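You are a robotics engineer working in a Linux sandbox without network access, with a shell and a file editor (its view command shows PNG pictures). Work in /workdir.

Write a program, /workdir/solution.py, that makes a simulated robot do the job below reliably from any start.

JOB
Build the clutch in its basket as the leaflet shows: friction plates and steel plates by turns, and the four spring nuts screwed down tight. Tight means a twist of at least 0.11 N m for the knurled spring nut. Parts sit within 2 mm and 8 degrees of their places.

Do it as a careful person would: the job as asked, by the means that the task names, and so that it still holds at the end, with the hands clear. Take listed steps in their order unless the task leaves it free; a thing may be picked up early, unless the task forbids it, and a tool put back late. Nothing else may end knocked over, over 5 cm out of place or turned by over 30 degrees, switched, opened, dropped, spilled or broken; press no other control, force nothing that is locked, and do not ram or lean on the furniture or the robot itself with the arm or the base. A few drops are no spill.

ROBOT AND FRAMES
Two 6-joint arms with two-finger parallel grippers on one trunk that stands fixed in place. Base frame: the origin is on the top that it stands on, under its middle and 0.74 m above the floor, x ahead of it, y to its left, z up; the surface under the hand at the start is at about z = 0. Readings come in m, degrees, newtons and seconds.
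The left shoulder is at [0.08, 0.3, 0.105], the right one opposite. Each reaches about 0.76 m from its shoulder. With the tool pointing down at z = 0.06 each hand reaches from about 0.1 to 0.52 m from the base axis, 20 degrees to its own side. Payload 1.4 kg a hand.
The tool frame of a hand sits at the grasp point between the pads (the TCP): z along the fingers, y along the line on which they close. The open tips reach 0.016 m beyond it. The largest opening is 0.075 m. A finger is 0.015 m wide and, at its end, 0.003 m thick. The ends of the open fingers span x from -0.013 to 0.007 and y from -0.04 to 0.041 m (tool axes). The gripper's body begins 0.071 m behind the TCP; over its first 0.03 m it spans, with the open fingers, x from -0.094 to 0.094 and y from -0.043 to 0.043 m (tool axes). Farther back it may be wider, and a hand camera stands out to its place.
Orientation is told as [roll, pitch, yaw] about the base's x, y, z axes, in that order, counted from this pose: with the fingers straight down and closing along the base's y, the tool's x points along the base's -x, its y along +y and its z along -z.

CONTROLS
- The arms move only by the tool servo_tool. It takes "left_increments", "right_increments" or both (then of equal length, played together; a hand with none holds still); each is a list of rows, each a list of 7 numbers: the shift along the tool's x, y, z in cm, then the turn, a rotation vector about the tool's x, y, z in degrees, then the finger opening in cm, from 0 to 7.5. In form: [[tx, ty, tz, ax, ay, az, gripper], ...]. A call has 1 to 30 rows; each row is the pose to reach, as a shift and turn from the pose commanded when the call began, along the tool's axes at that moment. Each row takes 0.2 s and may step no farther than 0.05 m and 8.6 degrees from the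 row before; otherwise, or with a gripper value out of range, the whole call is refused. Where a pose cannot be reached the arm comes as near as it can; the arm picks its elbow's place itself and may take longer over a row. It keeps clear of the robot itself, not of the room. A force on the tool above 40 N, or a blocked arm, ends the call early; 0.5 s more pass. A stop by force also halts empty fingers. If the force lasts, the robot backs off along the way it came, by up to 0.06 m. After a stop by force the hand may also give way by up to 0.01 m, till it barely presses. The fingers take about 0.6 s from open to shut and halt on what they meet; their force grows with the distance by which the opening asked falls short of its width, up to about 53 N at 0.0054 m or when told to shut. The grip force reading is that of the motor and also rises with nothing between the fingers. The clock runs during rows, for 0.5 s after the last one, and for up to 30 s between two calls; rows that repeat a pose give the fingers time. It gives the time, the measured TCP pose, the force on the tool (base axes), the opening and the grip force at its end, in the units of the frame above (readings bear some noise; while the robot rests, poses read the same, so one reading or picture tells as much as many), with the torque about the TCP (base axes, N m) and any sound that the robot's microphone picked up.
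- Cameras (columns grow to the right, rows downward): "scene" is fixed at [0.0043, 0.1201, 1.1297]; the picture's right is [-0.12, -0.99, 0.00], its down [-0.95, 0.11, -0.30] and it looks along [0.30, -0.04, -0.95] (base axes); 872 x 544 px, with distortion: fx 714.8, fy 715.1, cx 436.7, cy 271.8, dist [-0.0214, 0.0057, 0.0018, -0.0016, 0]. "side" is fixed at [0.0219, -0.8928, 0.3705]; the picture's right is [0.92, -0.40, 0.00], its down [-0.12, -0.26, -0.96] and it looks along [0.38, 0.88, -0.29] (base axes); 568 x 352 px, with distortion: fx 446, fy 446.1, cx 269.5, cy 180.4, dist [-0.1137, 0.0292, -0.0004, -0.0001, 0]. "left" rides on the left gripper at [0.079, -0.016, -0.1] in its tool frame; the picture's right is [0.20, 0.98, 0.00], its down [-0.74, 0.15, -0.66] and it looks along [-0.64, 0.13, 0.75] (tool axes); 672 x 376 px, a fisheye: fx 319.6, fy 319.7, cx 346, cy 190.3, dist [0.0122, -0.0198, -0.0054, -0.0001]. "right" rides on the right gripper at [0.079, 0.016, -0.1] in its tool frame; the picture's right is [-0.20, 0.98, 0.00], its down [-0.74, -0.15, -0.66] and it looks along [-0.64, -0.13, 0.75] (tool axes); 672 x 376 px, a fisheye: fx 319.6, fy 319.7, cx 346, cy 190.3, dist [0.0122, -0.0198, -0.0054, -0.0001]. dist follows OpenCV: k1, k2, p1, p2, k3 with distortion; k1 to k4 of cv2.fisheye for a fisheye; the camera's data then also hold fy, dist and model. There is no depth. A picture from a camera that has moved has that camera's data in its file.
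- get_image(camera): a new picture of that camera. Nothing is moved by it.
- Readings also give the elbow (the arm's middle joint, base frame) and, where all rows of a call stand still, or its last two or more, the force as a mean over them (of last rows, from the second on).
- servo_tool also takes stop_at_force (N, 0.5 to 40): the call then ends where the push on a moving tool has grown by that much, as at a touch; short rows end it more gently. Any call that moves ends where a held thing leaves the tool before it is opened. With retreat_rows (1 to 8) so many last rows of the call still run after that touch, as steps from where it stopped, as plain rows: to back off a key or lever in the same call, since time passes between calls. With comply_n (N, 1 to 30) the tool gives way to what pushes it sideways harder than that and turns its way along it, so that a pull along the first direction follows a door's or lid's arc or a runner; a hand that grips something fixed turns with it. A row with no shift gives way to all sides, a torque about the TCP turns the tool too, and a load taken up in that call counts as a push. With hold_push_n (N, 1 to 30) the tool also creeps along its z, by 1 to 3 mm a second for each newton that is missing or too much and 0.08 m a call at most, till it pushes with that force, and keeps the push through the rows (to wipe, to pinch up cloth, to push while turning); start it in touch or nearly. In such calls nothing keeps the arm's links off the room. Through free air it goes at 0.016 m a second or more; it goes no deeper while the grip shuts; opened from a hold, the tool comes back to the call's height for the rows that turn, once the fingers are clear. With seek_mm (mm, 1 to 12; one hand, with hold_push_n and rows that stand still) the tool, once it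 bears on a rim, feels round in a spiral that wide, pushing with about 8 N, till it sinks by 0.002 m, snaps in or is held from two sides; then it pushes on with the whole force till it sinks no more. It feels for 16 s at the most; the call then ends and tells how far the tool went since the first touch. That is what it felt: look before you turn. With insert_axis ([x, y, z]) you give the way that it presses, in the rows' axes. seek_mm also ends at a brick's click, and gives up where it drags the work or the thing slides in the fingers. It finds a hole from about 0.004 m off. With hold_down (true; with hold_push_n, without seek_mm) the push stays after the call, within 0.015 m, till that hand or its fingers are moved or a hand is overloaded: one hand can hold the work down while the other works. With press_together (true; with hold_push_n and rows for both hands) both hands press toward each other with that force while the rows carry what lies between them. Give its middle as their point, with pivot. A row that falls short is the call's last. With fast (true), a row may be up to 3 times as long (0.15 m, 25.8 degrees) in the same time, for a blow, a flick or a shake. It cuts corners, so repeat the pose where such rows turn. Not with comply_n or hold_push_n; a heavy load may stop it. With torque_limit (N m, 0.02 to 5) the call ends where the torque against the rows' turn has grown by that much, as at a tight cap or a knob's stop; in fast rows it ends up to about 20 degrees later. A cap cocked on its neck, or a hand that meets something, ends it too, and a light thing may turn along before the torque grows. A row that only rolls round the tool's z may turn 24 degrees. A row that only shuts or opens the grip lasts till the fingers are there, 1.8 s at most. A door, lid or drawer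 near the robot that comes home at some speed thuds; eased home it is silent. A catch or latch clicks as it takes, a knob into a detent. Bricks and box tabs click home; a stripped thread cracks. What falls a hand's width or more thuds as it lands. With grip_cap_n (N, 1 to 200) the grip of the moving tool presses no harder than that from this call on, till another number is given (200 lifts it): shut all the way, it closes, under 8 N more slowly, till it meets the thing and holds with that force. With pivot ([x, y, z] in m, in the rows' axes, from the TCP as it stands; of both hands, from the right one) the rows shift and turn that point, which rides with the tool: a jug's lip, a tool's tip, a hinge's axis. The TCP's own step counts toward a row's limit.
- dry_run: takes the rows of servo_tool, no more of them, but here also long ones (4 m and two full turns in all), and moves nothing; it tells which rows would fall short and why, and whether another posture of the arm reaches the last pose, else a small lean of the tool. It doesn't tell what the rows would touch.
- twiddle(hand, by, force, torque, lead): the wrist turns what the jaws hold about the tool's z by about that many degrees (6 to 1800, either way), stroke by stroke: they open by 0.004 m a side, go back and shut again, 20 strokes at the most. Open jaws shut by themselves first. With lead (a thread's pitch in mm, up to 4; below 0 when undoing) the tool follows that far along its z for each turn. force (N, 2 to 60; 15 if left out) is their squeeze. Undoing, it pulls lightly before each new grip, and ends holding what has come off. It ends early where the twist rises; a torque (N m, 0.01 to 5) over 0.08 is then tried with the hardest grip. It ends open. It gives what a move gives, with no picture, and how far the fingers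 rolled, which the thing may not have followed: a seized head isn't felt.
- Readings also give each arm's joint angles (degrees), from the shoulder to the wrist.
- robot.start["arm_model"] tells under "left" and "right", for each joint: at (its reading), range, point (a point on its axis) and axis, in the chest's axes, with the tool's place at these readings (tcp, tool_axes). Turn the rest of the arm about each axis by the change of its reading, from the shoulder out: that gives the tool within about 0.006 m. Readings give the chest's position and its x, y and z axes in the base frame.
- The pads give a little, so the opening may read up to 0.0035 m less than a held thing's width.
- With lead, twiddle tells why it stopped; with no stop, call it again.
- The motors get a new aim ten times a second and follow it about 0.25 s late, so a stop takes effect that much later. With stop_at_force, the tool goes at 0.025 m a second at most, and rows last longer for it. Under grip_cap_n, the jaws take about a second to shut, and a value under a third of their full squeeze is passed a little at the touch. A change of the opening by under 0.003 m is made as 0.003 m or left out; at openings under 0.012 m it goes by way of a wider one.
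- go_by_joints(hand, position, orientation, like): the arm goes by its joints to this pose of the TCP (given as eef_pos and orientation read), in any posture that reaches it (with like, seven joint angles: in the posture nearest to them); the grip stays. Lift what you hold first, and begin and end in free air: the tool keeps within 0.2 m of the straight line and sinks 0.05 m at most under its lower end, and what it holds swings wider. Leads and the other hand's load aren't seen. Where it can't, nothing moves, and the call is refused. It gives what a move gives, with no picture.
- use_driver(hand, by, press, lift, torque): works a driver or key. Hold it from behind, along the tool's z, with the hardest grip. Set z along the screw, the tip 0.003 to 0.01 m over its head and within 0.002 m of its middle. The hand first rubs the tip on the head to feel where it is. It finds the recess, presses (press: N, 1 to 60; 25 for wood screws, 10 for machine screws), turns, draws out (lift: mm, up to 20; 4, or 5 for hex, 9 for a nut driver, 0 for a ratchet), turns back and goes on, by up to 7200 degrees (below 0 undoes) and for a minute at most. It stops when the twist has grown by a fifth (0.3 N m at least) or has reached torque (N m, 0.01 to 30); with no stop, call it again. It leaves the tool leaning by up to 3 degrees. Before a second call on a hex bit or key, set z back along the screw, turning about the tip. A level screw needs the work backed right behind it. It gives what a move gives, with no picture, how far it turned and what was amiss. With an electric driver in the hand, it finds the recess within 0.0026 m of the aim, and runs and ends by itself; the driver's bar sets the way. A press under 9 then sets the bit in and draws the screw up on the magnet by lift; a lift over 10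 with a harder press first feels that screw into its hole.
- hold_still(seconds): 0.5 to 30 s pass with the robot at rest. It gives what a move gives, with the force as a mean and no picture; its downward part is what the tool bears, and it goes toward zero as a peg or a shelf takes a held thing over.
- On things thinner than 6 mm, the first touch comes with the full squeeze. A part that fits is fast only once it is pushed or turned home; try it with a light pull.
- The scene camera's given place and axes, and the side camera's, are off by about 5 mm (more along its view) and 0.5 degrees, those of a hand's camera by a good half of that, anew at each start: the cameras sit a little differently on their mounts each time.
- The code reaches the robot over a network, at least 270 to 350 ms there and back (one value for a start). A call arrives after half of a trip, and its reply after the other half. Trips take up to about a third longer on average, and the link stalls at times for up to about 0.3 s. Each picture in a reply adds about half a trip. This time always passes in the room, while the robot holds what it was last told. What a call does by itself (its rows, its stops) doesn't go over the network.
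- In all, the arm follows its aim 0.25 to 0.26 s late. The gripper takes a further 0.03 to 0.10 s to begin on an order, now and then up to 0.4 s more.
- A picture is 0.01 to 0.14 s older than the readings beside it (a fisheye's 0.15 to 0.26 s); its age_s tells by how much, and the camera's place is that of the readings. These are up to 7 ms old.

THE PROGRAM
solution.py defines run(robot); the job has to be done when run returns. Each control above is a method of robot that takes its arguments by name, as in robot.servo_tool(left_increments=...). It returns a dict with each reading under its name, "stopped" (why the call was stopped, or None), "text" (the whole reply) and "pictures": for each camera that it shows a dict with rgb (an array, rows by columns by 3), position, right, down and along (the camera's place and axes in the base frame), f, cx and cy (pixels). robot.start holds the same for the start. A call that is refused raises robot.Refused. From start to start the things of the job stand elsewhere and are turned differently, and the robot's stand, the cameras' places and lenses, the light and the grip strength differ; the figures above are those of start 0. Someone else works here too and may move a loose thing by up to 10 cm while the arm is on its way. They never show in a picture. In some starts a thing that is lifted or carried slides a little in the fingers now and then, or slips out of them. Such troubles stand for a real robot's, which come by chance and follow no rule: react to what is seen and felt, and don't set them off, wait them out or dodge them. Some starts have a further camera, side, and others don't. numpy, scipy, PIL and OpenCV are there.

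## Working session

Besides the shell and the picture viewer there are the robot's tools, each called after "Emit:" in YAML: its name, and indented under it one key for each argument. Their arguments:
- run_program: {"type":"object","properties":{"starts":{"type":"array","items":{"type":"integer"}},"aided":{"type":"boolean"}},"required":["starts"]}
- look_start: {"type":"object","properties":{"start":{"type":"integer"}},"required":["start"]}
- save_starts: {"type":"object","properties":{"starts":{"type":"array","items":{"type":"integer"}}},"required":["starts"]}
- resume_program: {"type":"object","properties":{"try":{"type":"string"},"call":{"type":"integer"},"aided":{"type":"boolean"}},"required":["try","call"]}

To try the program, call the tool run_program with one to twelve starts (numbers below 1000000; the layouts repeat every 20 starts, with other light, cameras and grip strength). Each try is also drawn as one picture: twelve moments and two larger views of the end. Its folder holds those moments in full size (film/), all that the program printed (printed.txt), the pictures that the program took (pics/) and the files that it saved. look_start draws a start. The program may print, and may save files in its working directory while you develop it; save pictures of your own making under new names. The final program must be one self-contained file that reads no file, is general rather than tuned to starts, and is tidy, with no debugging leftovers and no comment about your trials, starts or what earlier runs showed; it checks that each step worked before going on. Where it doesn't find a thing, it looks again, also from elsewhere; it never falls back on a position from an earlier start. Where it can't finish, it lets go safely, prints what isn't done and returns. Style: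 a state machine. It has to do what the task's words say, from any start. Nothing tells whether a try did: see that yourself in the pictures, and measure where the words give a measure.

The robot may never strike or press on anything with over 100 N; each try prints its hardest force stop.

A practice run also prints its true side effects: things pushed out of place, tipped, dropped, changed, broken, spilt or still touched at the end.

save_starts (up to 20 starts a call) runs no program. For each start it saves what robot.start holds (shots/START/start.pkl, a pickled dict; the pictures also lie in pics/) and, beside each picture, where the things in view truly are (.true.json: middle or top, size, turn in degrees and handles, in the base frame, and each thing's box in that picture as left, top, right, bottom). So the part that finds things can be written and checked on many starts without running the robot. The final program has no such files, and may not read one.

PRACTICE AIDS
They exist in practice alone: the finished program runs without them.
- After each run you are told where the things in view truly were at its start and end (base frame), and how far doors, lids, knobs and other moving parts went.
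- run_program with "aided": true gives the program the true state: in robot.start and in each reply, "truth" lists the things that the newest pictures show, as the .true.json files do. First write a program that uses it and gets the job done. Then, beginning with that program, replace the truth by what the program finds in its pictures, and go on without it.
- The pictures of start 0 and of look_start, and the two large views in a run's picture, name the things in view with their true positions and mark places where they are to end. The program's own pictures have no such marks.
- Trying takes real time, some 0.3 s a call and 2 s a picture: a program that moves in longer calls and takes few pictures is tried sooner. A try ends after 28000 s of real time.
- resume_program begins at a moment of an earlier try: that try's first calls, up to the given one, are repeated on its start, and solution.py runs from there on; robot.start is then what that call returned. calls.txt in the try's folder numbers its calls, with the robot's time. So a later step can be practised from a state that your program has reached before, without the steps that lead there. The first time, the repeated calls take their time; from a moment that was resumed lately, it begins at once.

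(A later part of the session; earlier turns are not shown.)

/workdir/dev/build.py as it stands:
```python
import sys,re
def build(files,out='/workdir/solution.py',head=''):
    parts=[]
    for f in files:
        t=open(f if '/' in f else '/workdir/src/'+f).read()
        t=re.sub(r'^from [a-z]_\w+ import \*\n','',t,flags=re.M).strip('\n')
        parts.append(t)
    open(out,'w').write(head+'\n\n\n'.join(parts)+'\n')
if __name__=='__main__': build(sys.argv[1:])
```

```bash
cd /workdir && cat src/l_job.py
```

```text
from k_hand import *


# ---------------------------------------------------------------- the job

TIGHT = 0.15, 0.18  # N m: the twist that ends a nut's run, and the twist that confirms it
CLUTCH_TOP = 118.0
PATIENCE = 8  # troubles with one part before giving up


class Job:
    """Each state is a method that returns the next one."""

    def __init__(self, robot):
        self.robot, self.things = robot, []
        self.hands = [Hand(robot, side, self.things) for side in ("left", "right")]
        self.things.append(stands(self.hands))
        self.grips, self.correction = all_grips(), np.eye(4)
        self.clutch = self.hand = None
        self.begin_step()

    def begin_step(self):
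        self.part = self.move = None
        self.inside = self.tight = False  # the part has been let go in the clutch; the nut is screwed down
        self.banned, self.snags, self.troubles = [], [], 0

    def run(self, state):
        while state:
            try:
                state = state()
            except (Trouble, self.robot.Refused) as trouble:
                print(f"{state.__name__}: {trouble}")
                self.troubles += 1
                state = None if state == self.give_up else self.recover if self.troubles <= PATIENCE else self.give_up

    @property
    def step(self):
        return self.clutch.step

    @property
    def built(self):
        return [self.clutch.basket] + self.clutch.parts

    def seat(self):
        return self.clutch.seat(self.step)

    def of_kind(self, *kinds):
        return [thing for thing in self.things if thing.kind in kinds]

    def loose(self, *kinds):
        return [thing for thing in self.of_kind(*kinds) if thing not in self.built]

    def around_part(self):
        return [thing for thing in self.things if thing is not self.part]

    # ------------------------------------------------------------ finding things

    def overview(self):
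        for hand in self.hands:
            hand.park()
        return Scene(self.robot.get_image(camera="scene")["pictures"]["scene"], self.correction, self.hands)

    def lay_out(self, scene):
        """Finds everything afresh in the scene camera's picture."""
        leaflet = scene.leaflet()
        if leaflet:
            scene.strike_thing(leaflet)
        baskets = scene.large(BASKET, 1)
        if not leaflet or not baskets:
            raise Trouble("the leaflet or the basket is not to be seen")
        self.clutch = Clutch(baskets[0])
        self.things[1:] = [leaflet] + baskets
        self.find_loose(scene)
        for side, kind in ((1, FRICTION), (-1, STEEL)):
            if self.loose(kind):
                pose = scene.tray(side, self.loose(kind))
                self.things += [Thing(TRAYS[side], pose), Thing(FITTINGS[side], pose)]

    def find_loose(self, scene):
        """Brings the loose parts up to date; those that have not stirred keep what is known of them."""
        for thing in self.built + self.of_kind(LEAFLET):
            scene.strike_thing(thing)
        for kind in LARGE + SMALL:
            count, known = kind.count - len(self.of_kind(kind)) + len(self.loose(kind)), self.loose(kind)
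            self.things[:] = [thing for thing in self.things if thing not in known]
            for thing in (scene.large if kind in LARGE else scene.small)(kind, count) if count else []:
                self.things.append(next((old for old in known if old.close and norm((old.seen - thing.seen)[:2]) < 3), thing))

    def set_out(self):
        """Clears the scene camera's view and finds the things."""
        for hand in self.hands:
            if hand.command is None:
                hand.rejoin()
                hand.straight(shifted(hand.pose(), 50 * Z), rest=0)
        self.scene = self.overview()
        self.lay_out(self.scene)
        return self.calibrate

    def calibrate(self):
        """Each hand looks at the large parts in several postures, to learn where it truly is."""
        calibration = Calibration(self.hands)
        marks = self.of_kind(BASKET, HUB, *PLATES)
        for hand in self.hands:
            near = sorted(self.loose(PRESSURE, *PLATES), key=lambda thing: norm(thing.at - hand.chain.base))[:4]
            targets = [thing.at for thing in near] + [thing.at + 33 * Z for thing in self.of_kind(BASKET) * 4 + self.loose(HUB)]
            wishes = [(0, -70), (12, 70), (0, 0), (25, -35), (0, -70), (25, 0), (0, 70), (0, 0), (25, 0)]
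            views = []
            for target, (lean, roll), hand.grip in zip(targets, wishes, [75, 40, 15, 55] + [75] * 5):
                views.append(hand.look(target, wish=(lean, roll * hand.sign), farther=20))
            hand.park()
            calibration.fit_mount(hand, views[:6])
            for view in views:
                calibration.study(view, marks)
            if len(calibration.sightings[hand]) < 7:
                raise Trouble(f"the {hand.side} hand's camera made out too little")
        calibration.solve()
        places = [calibration.place(thing) for thing in calibration.places]
        self.correction = self.correction @ self.scene.realigned([thing.seen for thing in calibration.places],
                                                                 [T[:3, 3] for T in places])
        basket = calibration.place(self.clutch.basket)
        self.lay_out(self.overview())
        self.clutch.basket.pose = basket
        for hand in self.hands:
            hand.margin, hand.calibrated = 14.0, True
        return self.choose

    def survey(self):
        self.find_loose(self.overview())
        return self.choose

    def choose(self):
        """Picks the handiest loose part of the kind that is due."""
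        def effort(part, hand):
            return abs(norm((part.at - hand.chain.base)[:2]) - 280) + 200 * sum(norm(at - part.at) < 20 for at in self.snags)

        pairs = [(part, hand) for part in self.loose(self.step.kind) for hand in self.hands]
        if not pairs:
            raise Trouble(f"no {self.step.kind.name} is to be seen")
        self.part, self.hand = min(pairs, key=lambda pair: effort(*pair))
        return self.inspect

    def inspect(self):
        """Measures the part from close by, with its small neighbours."""
        hand, part = self.hand, self.part
        hand.grip = OPEN
        views, found = [], Fit(part.pose)
        while len(views) < (2 if part.kind in LARGE else 4) and found.score < GOOD:
            if part.kind in LARGE:
                views.append(hand.look(part.at + part.kind.hull[:, 2].mean() * Z, views, farther=15))
                tilts = (0, 8, 16) if part.kind is PRESSURE else (0,)
                found = measure_large(part.kind, varied(part.pose, (-4, 4), (-10, -5, 0, 5, 10), tilts), views[-1], 12)
            else:
                views.append(hand.look(part.at, views))
                found = measure_small(part.kind, part.at, views, self.things, 14)
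        if found.score < 0.3:
            raise Trouble(f"the {part.kind.name} is not where it was")
        self.note(part, found)
        for thing in self.loose(*SMALL) if part.kind in SMALL else []:
            if thing is not part and norm(thing.at - part.at) < 60:
                self.note(thing, measure_small(thing.kind, thing.at, views, self.things, 14))
        return self.plan

    def note(self, thing, found):
        if found.score >= 0.3:
            trays = self.of_kind(*TRAYS.values())
            thing.pose, thing.close = resting(thing.kind, found.pose, trays) if thing.kind in SMALL else found.pose, True

    # ------------------------------------------------------------ fetching a part

    def free_spot(self):
        """A bare place on the bench that both hands reach."""
        spots = np.array([[x, y, 6.0] for x in range(120, 211, 15) for y in range(-150, 151, 15)])
        room = gaps(self.around_part(), spots[:, None], 60)[1:].min(0)
        return spots[np.argmax(room - 0.05 * np.abs(spots[:, 1]) + 0.02 * spots[:, 0])] * [1, 1, 0]

    def plan(self):
        """Finds a grasp that takes the part to its place, or else to where a better one can be had."""
        part, step, kind = self.part, self.step, self.part.kind
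        things, turns = self.around_part(), turns_of(kind)
        goals = (self.seat() @ level(z=step.drops)[:, None] @ turns).reshape(-1, 4, 4)
        costs = np.repeat((step.drops - step.drops.min()) * step.drop_cost, len(turns))
        self.move = plan_move(self.hands, part, self.grips[kind], things, goals, costs, self.seat()[2, 3] + step.entry + 14,
                              60 if kind is PIN else 42, self.banned, 45 * DEG * (kind is NUT))
        self.final = True
        if not np.isfinite(self.move.cost) and kind in SMALL:
            self.final, spot = False, self.free_spot()
            leeway = {SPRING: 24, PIN: 0}.get(kind, 36)
            for tips in ([tip for tip in range(-36, 37, 12) if abs(tip) <= leeway and leeway], [-90, 90]):
                poses = [frame(about(Y, tip * DEG)) for tip in tips]
                poses = [shifted(T, Z * (0.5 - carry(T, kind.hull)[:, 2].min())) for T in poses]
                if poses and not np.isfinite(self.move.cost):
                    goals = (level(*spot) @ turns @ np.array(poses)[:, None]).reshape(-1, 4, 4)
                    costs = np.repeat((wrap(np.array(tips), 90) / max(leeway, 1)) ** 2, len(turns))
                    self.move = plan_move(self.hands, part, self.grips[kind], things, goals, costs, 0, 50, self.banned)
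        if not np.isfinite(self.move.cost):
            raise Trouble(f"no way to grasp the {kind.name}")
        if self.move.arm is not self.hand:
            self.hand.park()
            self.hand = self.move.arm
        return self.pick

    def pick(self):
        """Looks once more from just above the part, takes it and lifts it."""
        hand, move, part, kind = self.hand, self.move, self.part, self.part.kind
        hand.grip = min(OPEN, move.width + 2 * move.gap)
        hand.travel(hand.eased(move.pick @ move.grip @ frame(p=-38 * Z)))
        view = hand.snap()
        others = hiders(thing for thing in self.of_kind(BASKET, *LARGE) if thing is not part and norm(thing.at - part.at) < 150)
        found = measure_large(kind, [move.pick], view, 6, others, LOOSE if kind in LARGE else [3, 3, 0.3, 0.02, 0.02, 0.01])
        if found.score < 0.3:
            raise Trouble(f"the {kind.name} is not where it was")
        move.pick = found.pose
        self.banned.append(move.pick @ move.grip)
        hand.straight(move.pick @ move.grip @ frame(p=-18 * Z), pace=0.4)
        hand.arrive(move.pick @ move.grip)
        if not hand.squeeze(move.width):
            raise Trouble(f"the fingers missed the {kind.name}")
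        hand.take(part, move.pick)
        if kind in SMALL:
            hand.held[1, 3] = inv(move.grip)[1, 3]
        hand.straight(shifted(hand.pose(), 35 * Z), pace=0.25)
        if not hand.holds(move.width):
            raise Trouble(f"the {kind.name} slipped out")
        return self.align if self.final else self.set_aside

    def put_down(self, pose):
        hand = self.hand
        hand.travel(hand.eased(shifted(pose @ inv(hand.held), 25 * Z)))
        hand.arrive(pose @ inv(hand.held))
        hand.let_go(min(OPEN, self.move.width + 2 * self.move.gap))
        self.part.pose, self.part.close = level(*pose[:2, 3], 10) if self.part.kind in SMALL else pose, False

    def set_aside(self):
        """Puts the part down on a bare place, to take it anew."""
        self.put_down(self.move.goal)
        self.banned = []
        self.troubles += 0.5
        return self.inspect if self.troubles <= PATIENCE else self.give_up

    # ------------------------------------------------------------ putting a part in

    def measure_load(self, view):
        """Finds how the part sits in the fingers; it may have slid or swung between them."""
        hand, kind = self.hand, self.part.kind
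        tool, pinch = hand.pose(), frame(p=(TIP - 4) * Z)
        spread = LOOSE / 2 if kind in LARGE else [1, 0.5, 0.6, 0.02, 0.05, 0.001]
        rolls, yaws = ((-5, 0, 5), (-5, -2.5, 0, 2.5, 5)) if kind in PLATES else ((0,), (0,))
        swings = np.array([[roll, pitch, yaw] for roll in rolls for pitch in range(-20, 21, 5) for yaw in yaws]) * DEG
        found = measure_large(kind, [tool @ hand.held], view, 6, (), spread)
        swung = measure_large(kind, tool @ pinch @ frame(rotation(swings)) @ inv(pinch) @ hand.held, view, 6, (), spread)
        found = swung if swung.score > found.score + 0.05 else found
        if found.score < 0.25:
            raise Trouble(f"the {kind.name} is not to be made out in the fingers")
        hand.held = inv(tool) @ found.pose

    def lowest_drop(self, turn):
        """The least height over its seat at which the fingers have room to let the part go."""
        heights = (inv(self.seat()) @ self.move.goal)[2, 3] + np.arange(0, 9, 0.5)
        tools = self.seat() @ level(z=heights) @ turn @ inv(self.hand.held)
        fingers = carry(tools, hand_points(self.move.width + 4)[0])
        return heights[gaps(self.built, fingers, 2.0 if self.part.kind in PLATES else 0.5).min(0).argmax()]

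    def align(self):
        """Brings the part just over its place, by pictures that show both."""
        hand, step, kind = self.hand, self.step, self.part.kind
        turn = level(yaw=yaw_of(inv(self.seat()) @ self.move.goal))
        hand.travel(self.seat() @ level(z=step.entry + 16) @ turn @ inv(hand.held))
        for attempt in range(6):
            if not hand.holds(self.move.width):
                raise Trouble(f"the {kind.name} slipped out")
            view = hand.snap()
            self.measure_load(view)
            self.target = self.clutch.register(view, [(kind.shape, hand.pose() @ hand.held)]) @ self.seat() @ turn
            self.drop = self.lowest_drop(turn)
            over = max(step.entry + 4, self.drop)
            foot = carry(hand.held, Z[None] * kind.hull[:, 2].min())[0]
            miss = to_twist(inv(self.target @ level(z=over)) @ hand.pose() @ hand.held)
            aside = carry(inv(self.target) @ hand.pose(), foot[None])[0, :2]
            worst = max(norm(aside) / step.tolerance, abs(miss[2]) / 2.5, norm(miss[3:5]) / (2.5 * DEG), abs(miss[5]) / DEG * (kind in LARGE))
            if attempt and worst < 0.8 + 0.2 * attempt:
                return self.lower
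            hand.settle(self.target @ level(z=over) @ inv(hand.held), foot, 0.7 * step.tolerance)
        raise Trouble(f"the {kind.name} could not be lined up")

    def lower(self):
        """Lowers the part into its place and lets go."""
        hand, step, kind = self.hand, self.step, self.part.kind
        if self.drop < step.entry - 3.5:
            trial = max(step.entry - 7, self.drop - 2.5)
            if not hand.sink(self.target @ level(z=trial) @ inv(hand.held), step.entry - 2 - trial):
                raise Trouble(f"the {kind.name} does not go in")
        goal = self.target @ level(z=self.drop) @ inv(hand.held)
        if kind is NUT:
            return self.catch_thread
        if hand.pose()[2, 3] > goal[2, 3] + 1:
            hand.sink(goal, 4)
        self.lag = hand.pose()[2, 3] - goal[2, 3]
        if not hand.holds(self.move.width):
            raise Trouble(f"the {kind.name} slipped out")
        return self.release

    def release(self):
        self.inside, self.part.pose, self.part.close = True, self.seat() @ level(z=THREAD * (self.part.kind is NUT)), True
        self.hand.let_go(self.move.width + 4, CLUTCH_TOP)
        return self.reach_nut if self.part.kind is NUT else self.check

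    def sight_nut(self):
        """The seat of the nut in the hand's frame, and the nut's height over it."""
        seat, found = self.clutch.find_due(self.hand.snap())
        height = (inv(seat) @ found.pose)[2, 3]
        if found.score < GOOD or height > THREAD + 1.2:
            raise Trouble("the nut is not on its stud")
        return seat, height

    def catch_thread(self):
        """Presses the nut on its stud and gives it a first turn, so that it stays when let go."""
        hand, grip = self.hand, inv(self.hand.held)
        centre = self.target @ level(z=THREAD)
        hand.straight(shifted(centre @ grip, -3 * Z), pace=0.07, free=False)
        self.sight_nut()
        room = stroke_room(hand, centre, grip, self.around_part(), 120)[0][0]
        hand.twist(centre @ level(yaw=-np.arange(max(room, 1) + 1) * 5 * DEG), grip, TIGHT[0])
        return self.release

    def reach_nut(self):
        """Sets the open fingers round the nut where they can turn it farthest."""
        hand = self.hand
        self.stroke = plan_stroke(hand, self.seat() @ level(z=2), self.around_part())
        if len(self.stroke[1]) < 4:
            raise Trouble("the nut cannot be turned")
        hand.grip, self.stops, self.turned = NUT_OPENING, 0, 0.0
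        hand.travel(hand.eased(self.seat() @ level(z=THREAD + 20) @ self.stroke[0]))
        return self.screw

    def screw(self):
        """One stroke. The nut also draws the hub round, until the studs are on the base's diagonals."""
        hand, (grip, angles) = self.hand, self.stroke
        seat, height = self.sight_nut()
        if self.turned > 9 * 360 * DEG or self.stops > 2:
            raise Trouble("the nut does not come down tight")
        hand.arrive(seat @ level(z=height) @ grip, 2.2)
        if not hand.squeeze(2 * NUT.radius):
            raise Trouble("the fingers missed the nut")
        astray = self.clutch.twist * (abs(self.clutch.twist) > 2.5 * DEG and height < THREAD - 1)
        swing = level(yaw=np.linspace(0, -np.clip(2 * astray, -9 * DEG, 9 * DEG), len(angles)))
        seats = seat @ inv(self.step.seat) @ swing @ self.step.seat @ level(z=height)
        reached, stopped = hand.twist(seats @ level(yaw=angles), grip, TIGHT[self.stops > 0])
        self.turned, self.stops = self.turned - angles[reached], self.stops + 1 if stopped else 0
        if self.stops >= 2 and height < 1.5:
            self.tight = True
            hand.let_go(NUT_OPENING, CLUTCH_TOP)
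            return self.check
        hand.set_grip(NUT_OPENING, 5)
        hand.go(seats[reached] @ level(yaw=angles[reached::-1]) @ grip)
        return self.screw

    def check(self):
        """Looks whether the part sits in its place."""
        hand, kind, views = self.hand, self.part.kind, []
        hand.grip = OPEN
        for _ in range(3):
            views.append(hand.look(self.seat()[:3, 3], views))
            seat, found = self.clutch.find_due(views[-1])
            self.miss = miss = to_twist(inv(seat) @ found.pose)
            if found.score > 0.3 and norm(miss[:2]) < 2 and abs(miss[2]) < 2 and norm(miss[3:5]) < 2.5 * DEG:
                self.clutch.add(self.part)
                self.begin_step()
                return self.survey if len(self.clutch.parts) < len(STEPS) else self.finish
        self.troubles = PATIENCE
        raise Trouble(f"the {kind.name} does not sit in its place")

    # ------------------------------------------------------------ troubles and the end

    def free_hands(self):
        """Lets go of whatever is not safely held, and lifts the hands clear."""
        for hand in self.hands:
            if hand.load and hand.holds(self.move.width):
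                hand.straight(hand.eased(shifted(hand.pose(), 30 * Z)), pace=0.25)
            elif not hand.parked:
                hand.let_go(min(OPEN, max(hand.width, self.move.width) + 7) if hand.grip == 0 else hand.grip, CLUTCH_TOP)
            if not hand.sure:
                hand.rejoin()

    def recover(self):
        """Gets the hands free and takes the step up again."""
        self.free_hands()
        if not self.hands[0].calibrated:
            return self.set_out
        if self.inside:
            return self.reach_nut if self.part.kind is NUT and not self.tight else self.check
        if self.hand and self.hand.load:
            if self.final and int(self.troubles) % 3:
                return self.align
            self.put_down(self.move.pick)
        if self.part:
            self.snags.append(self.part.at)
            self.part.close = False
        return self.survey

    def give_up(self):
        """Puts back what is held, takes the hands away and tells what is left."""
        done = len(self.clutch.parts) if self.clutch else 0
        print("Not done:", ", ".join(step.kind.name for step in STEPS[done:]))
        self.free_hands()
        if self.hand and self.hand.load:
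            self.put_down(self.move.pick)
        for hand in self.hands:
            hand.park()

    def finish(self):
        for hand in self.hands:
            hand.park()
        print("The clutch is built and its four nuts are tight.")


def run(robot):
    job = Job(robot)
    job.run(job.set_out)
```

```bash
cd /workdir && cat dev/mk.py dev/trace.py dev/show.py dev/st.py; ls runs | tail -50; ls tmp
```

```text
"""mk.py [stop=N] [resume=RUN:call] [exp=file] | final"""
import sys,glob,os,re,pickle,base64; sys.path.insert(0,'/workdir/dev')
from build import build
files=sorted(os.path.basename(f) for f in glob.glob('/workdir/src/?_*.py'))
o=dict(a.split('=') for a in sys.argv[1:] if '=' in a)
head=open('/workdir/src/head.txt').read() if os.path.exists('/workdir/src/head.txt') else ''
if 'final' in sys.argv: build(files,head=head); sys.exit()
src=''.join(open('/workdir/src/'+f).read() for f in files if f>='l')
names=sorted(set(re.findall(r'(?:return|else|state =|state=|or) self\.(\w+)\b(?![(.\[])',src))&set(re.findall(r'def (\w+)\(self\):',src))-set(re.findall(r'@property\n\s+def (\w+)',src)))
res=None
if 'resume' in o:
    run,call=o['resume'].split(':'); S=pickle.load(open(glob.glob(f'/workdir/runs/{run}*/trace.pkl')[0],'rb'))['states']
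    s=next(s for s in S if s[0]==int(call) and s[1]==o.get('state',s[1])); res=(s[0],o.get('goto',s[1]),base64.b64encode(s[3]).decode()); print('resume at',s[:3])
open('/workdir/tmp/cfg.py','w').write(f"STOP_AT={o.get('stop',99)}\nSTATE_NAMES={names}\nRESUME={res!r}\n"+(open(o['exp']).read() if 'exp' in o else ''))
build(files+['/workdir/tmp/cfg.py','/workdir/dev/trace.py']); print(names)
# ======== development only ========
import pickle, base64, zlib, time as _time, traceback
np.set_printoptions(suppress=True,linewidth=200,precision=1)
KINDS={k.name:k for k in (BASKET,LEAFLET,*LARGE,*SMALL)}; KINDS.update({'tray%d'%s:TRAYS[s] for s in TRAYS}); KINDS.update({'fit%d'%s:FITTINGS[s] for s in TRAYS})
KEYS={id(k):n for n,k in KINDS.items()}
class Proxy:
    def __init__(s,r,n=0): s.r,s.n,s.t,s.start,s.Refused,s.pics=r,n,0,r.start,r.Refused,0
    def __getattr__(s,name):
        def call(**k):
            s.n+=1; a=getattr(s.r,name)(**k); s.t=a.get('time',s.t)
            if a.get('stopped') or 'sound' in a or name in('twiddle',): say('    [%d %s] %s | %s'%(s.n,name,a.get('stopped'),a.get('sound')))
            if 'left_eef_pos' in a:
                side=k.get('hand') or ('left' if 'left_increments' in k else 'right'); g=lambda n:a[side+'_'+n]
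                CALLS.append('%d t%.1f %s %s %s r%d g%.2f %s %s w %.1f ff %.0f F %s M %s %s'%(s.n,s.t,NOW.get('state'),name[:5],side[0],len(k.get(side+'_increments',[])),k.get(side+'_increments',[[0]])[-1][-1],np.array(g('eef_pos'))*1e3,g('orientation'),g('gripper_width')*1e3,g('finger_force'),g('wrist_force'),g('torque'),a['text'] if name=='twiddle' else ''))
            return a
        return call
def encode(job):
    table={}
    def enc(o):
        if id(o) in KEYS: return ('K',KEYS[id(o)])
        if isinstance(o,Proxy): return ('R',)
        if isinstance(o,(View,Scene)): return ('V',None)
        if isinstance(o,(list,dict,tuple)) or hasattr(o,'__dict__'):
            if id(o) not in table:
                table[id(o)]=None; keep.append(o)
                table[id(o)]=(('list',[enc(v) for v in o]) if isinstance(o,(list,tuple)) else ('dict',{k:enc(v) for k,v in o.items() if k not in('pictures','truth')}) if isinstance(o,dict)
                    else (type(o).__name__,{k:enc(v) for k,v in o.__dict__.items() if k not in('grips','steps')}))
            return ('O',id(o))
        return ('V',o)
    keep=[]; root=enc(job); return pickle.dumps((root,table))
def decode(data,robot):
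    root,table=pickle.loads(data); made={}
    def dec(e):
        if e[0]=='K': return KINDS[e[1]]
        if e[0]=='R': return robot
        if e[0]=='V': return e[1]
        if e[1] not in made:
            c,body=table[e[1]]
            if c=='list': o=made[e[1]]=[]; o+=[dec(v) for v in body]
            elif c=='dict': o=made[e[1]]={}; o.update({k:dec(v) for k,v in body.items()})
            else: o=made[e[1]]=object.__new__(globals()[c]); o.__dict__.update({k:dec(v) for k,v in body.items()})
        return made[e[1]]
    job=dec(root); job.grips=all_grips(); return job
CALLS=[]; LINES=[]; FITS=[]; VIEWS=[]; STATES=[]; NOW={}
def say(*a): LINES.append(' '.join(map(str,a)))
_View=View.__init__
def _init(s,p):
    _View(s,p); s.no=len(VIEWS); VIEWS.append(dict({k:v for k,v in p.items() if k!='rgb'},call=NOW['robot'].n,state=NOW.get('state'),png=cv2.imencode('.png',p['rgb'])[1]))
View.__init__=_init
def _note(view,kind,f,guess,others=()):
    VIEWS[view.no].update(pose=view.pose,q=getattr(view,'q',None),width=getattr(view,'width',None),eye=view.arm.eye() if hasattr(view,'arm') else None)
    FITS.append((view.no,KEYS[id(kind)],f.pose,f.score,guess,[(next((n for n,k in KINDS.items() if k.shape is s),None),T) for s,T in others]))
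_ml,_ms=measure_large,measure_small
def measure_large(kind,guesses,view,radius,others=(),spread=LOOSE):
    guess=guesses[len(guesses)//2]; f=_ml(kind,guesses,view,radius,others,spread); _note(view,kind,f,guess,others); d=to_twist(inv(guess)@f.pose)
    if NOW['state']!='calibrate': say('    v%d %s %.2f n%d d %s %s'%(view.no,kind.name[:8],f.score,f.count,f.pose[:3,3]-guess[:3,3],d[3:]/DEG))
    return f
def measure_small(kind,near,views,*a,**k):
    f=_ms(kind,near,views,*a,**k)
    for v in views: _note(v,kind,f,level(*near))
    say('    v%d %s %.2f at %s tilt %.0f'%(views[0].no,kind.name,f.score,f.pose[:3,3],tilt_of(f.pose)/DEG)); return f
_fd=Clutch.find_due
def _find_due(s,view):
    seat,f=_fd(s,view); d=to_twist(inv(seat)@f.pose); _note(view,s.step.kind,f,seat,s.hiders(seat@inv(s.seat(s.step))))
    say('    DUE v%d %s %.2f n%d'%(view.no,s.step.kind.name,f.score,f.count),d[:3],d[3:]/DEG,'twist %.1f'%(s.twist/DEG)); return seat,f
Clutch.find_due=_find_due
_sink=Hand.sink
def _logsink(s,goal,slack):
    n=NOW['robot'].n; r=_sink(s,goal,slack); say('    sink',r,'lag %.1f of %.1f'%(s.pose()[2,3]-goal[2,3],slack),'WIGGLED' if NOW['robot'].n>n+1 else ''); return r
Hand.sink=_logsink
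_arrive=Hand.arrive
def _logarrive(s,goal,*a):
    n=NOW['robot'].n; _arrive(s,goal,*a); say('    arrive',(NOW['robot'].n-n+1)//2,s.pose()[:3,3]-goal[:3,3])
Hand.arrive=_logarrive
_play=Arm.play
def _logplay(s,c,**k):
    r=_play(s,c,**k); CALLS[-1]+=' LAG %s q %s sag %s'%(c[-1,:3,3]-s.chain.pose(s.q)[:3,3],(s.chain.joints(c[-1])-s.q)/DEG,s.sag/DEG); return r
Arm.play=_logplay
def _lean(T): return np.arccos(np.clip(-T[2,2],-1,1))/DEG
def _wrap(name):
    inner=getattr(Job,name)
    def state(self):
        r=NOW['robot']; NOW['state']=name; nb=len(self.built) if self.clutch else 0; STATES.append((r.n,name,nb,zlib.compress(encode(self)))); t0=_time.process_time()
        say('%d t%.0f %s'%(r.n,r.t,name), (self.step.kind.name+' #%d'%nb) if name=='choose' else '')
        if name=='choose' and nb>=STOP_AT: return None
        try: nxt=inner(self)
        except (Trouble,r.Refused) as e: say('  TROUBLE',e); raise
        h=getattr(self,'hand',None)
        if name=='plan' and self.move and self.move.arm: m=self.move; say('    %s %s cost %.1f at %s tilt %.0f lean %.0f/%.0f goal z %.0f gap %.0f held %s %.0fs'%(m.arm.side,'final' if self.final else 'ASIDE',m.cost,m.pick[:3,3],tilt_of(m.pick)/DEG,_lean(m.pick@m.grip),_lean(m.goal@m.grip),m.goal[2,3],m.gap,inv(m.grip)[:3,3],_time.process_time()-t0))
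        if name in('pick','align') and h.load: say('    width %.1f held %s'%(h.width,h.held[:3,3]))
        if name=='lower': say('    lag %.1f drop %.1f'%(getattr(self,'lag',0),self.drop))
        if name=='screw': say('    turned %.0f stops %d sweep %.0f'%(self.turned/DEG,self.stops,-self.stroke[1][-1]/DEG))
        return nxt
    state.__name__=name; setattr(Job,name,state)
import re as _re
for _n in STATE_NAMES: _wrap(_n)
def run(robot):
    r=NOW['robot']=Proxy(robot,RESUME[0] if RESUME else 0)
    try:
        if RESUME:
            job=decode(zlib.decompress(base64.b64decode(RESUME[2])),r); NOW['state']=RESUME[1]
            if 'experiment' in globals(): experiment(job)
            else: job.run(getattr(job,RESUME[1]))
        elif 'experiment' in globals(): NOW['state']='exp'; experiment(Job(r))
        else: job=Job(r); job.run(job.set_out)
    except Exception: say(traceback.format_exc()); print(traceback.format_exc()[-700:])
    print('t %.0f cpu %.0f'%(r.t,_time.process_time()))
    open('moves.txt','w').write('\n'.join(CALLS)+'\n'); open('trace.txt','w').write('\n'.join(LINES)+'\n'); pickle.dump(dict(fits=FITS,views=VIEWS,states=STATES),open('trace.pkl','wb'))
"""show.py RUN views [cols] [scale] [full|raw]: pictures with the fits drawn in"""
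import sys,glob,pickle; sys.path[:0]=['/workdir/src','/workdir/dev']
from l_job import *
from mont import mont
np.set_printoptions(suppress=True,linewidth=200,precision=2)
KINDS={k.name:k for k in (BASKET,LEAFLET,*LARGE,*SMALL)}
def load(run): return pickle.load(open(glob.glob(f'/workdir/runs/{run}'+('' if 'start' in run else '*')+'/trace.pkl')[0],'rb'))
def getview(D,n):
    p=dict(D['views'][n]); p['rgb']=cv2.imdecode(p['png'],1); v=View(p)
    if 'pose' in p: v.pose=p['pose']
    if p.get('eye') is not None: cover_hand(v,p['eye'],p['width']); v.width=p['width']; v.eye=p['eye']
    return v
def render(D,n,scale=2,mode='',items=None):
    v=getview(D,n); im=cv2.resize((255*(v.rgb[:,:,::-1]/255.)**.7).astype(np.uint8),None,fx=scale,fy=scale,interpolation=cv2.INTER_CUBIC)
    F=[(KINDS[f[1]].shape,f[2],[(KINDS[a].shape,T) for a,T in f[5] if a in KINDS]) for f in D['fits'] if f[0]==n] if items is None else items
    for (sh,T,oth),col in zip(F if 'raw' not in mode else [],[(0,0,255),(0,255,0),(255,255,0),(255,0,255),(0,255,255)]*9):
        for p in (v.pixels(carry(T,v.outline(sh,T,oth)[0]))+.5)*scale-.5: cv2.circle(im,(int(round(p[0])),int(round(p[1]))),1 if scale>=2 else 0,col,-1)
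    if 'full' not in mode and v.fisheye:
        box=(260,60,440,240) if 'tight' in mode else (190,10,510,290); im=im[int(box[1]*scale):int(box[3]*scale),int(box[0]*scale):int(box[2]*scale)]
    return im
if __name__=='__main__':
    ims=[];lab=[]
    for spec in sys.argv[1].split('+'):
        run,idx=spec.split(':'); D=load(run)
        for n in map(int,idx.split(',')): ims.append(render(D,n,float(sys.argv[3]) if len(sys.argv)>3 else 2,' '.join(sys.argv[4:]))); lab.append('%d %s'%(n,D['views'][n]['state']))
    mont(ims,int(sys.argv[2]) if len(sys.argv)>2 else 3,'/workdir/tmp/a.png',labels=lab)
"""load a run's own solution and its states"""
import sys,pickle,zlib,glob,types
def module(run):
    m=types.ModuleType('sol'); src=open(f'/workdir/runs/{run}/solution.py').read(); exec(compile(src,'sol','exec'),m.__dict__); return m
def states(run,m=None):
    m=m or module(run); D=pickle.load(open(f'/workdir/runs/{run}/trace.pkl','rb'))
    return m,D,[(n,name,nb,(lambda z=z: m.decode(zlib.decompress(z),None))) for n,name,nb,z in D['states']]
005_start5
006_start0
006_start1
006_start5
007_start5
008_start13
009_start0
009_start1
009_start10
009_start12
009_start14
009_start17
009_start2
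009_start3
009_start4
009_start6
009_start7
009_start9
010_start6
011_start0
011_start1
012_start0
013_start0
014_start0
014_start1
014_start2
015_start0
016_start0
017_start0
018_start0
019_start0
020_start0
021_start0
021_start2
021_start5
021_start8
022_start8
023_start21
023_start22
023_start23
023_start24
023_start25
023_start26
023_start27
023_start28
023_start29
023_start30
023_start32
023_start33
024_start23
a.png
all.txt
cfg.py
e.py
e0.py
kin.py
m0.png
m1.png
m2.png
m3.png
m4.png
mont.py
p.py
self.py
self2.py
self3.py
src_v1
src_v2
t.py
t2.py
t3.py
t4.py
t5.py
t6.py
```

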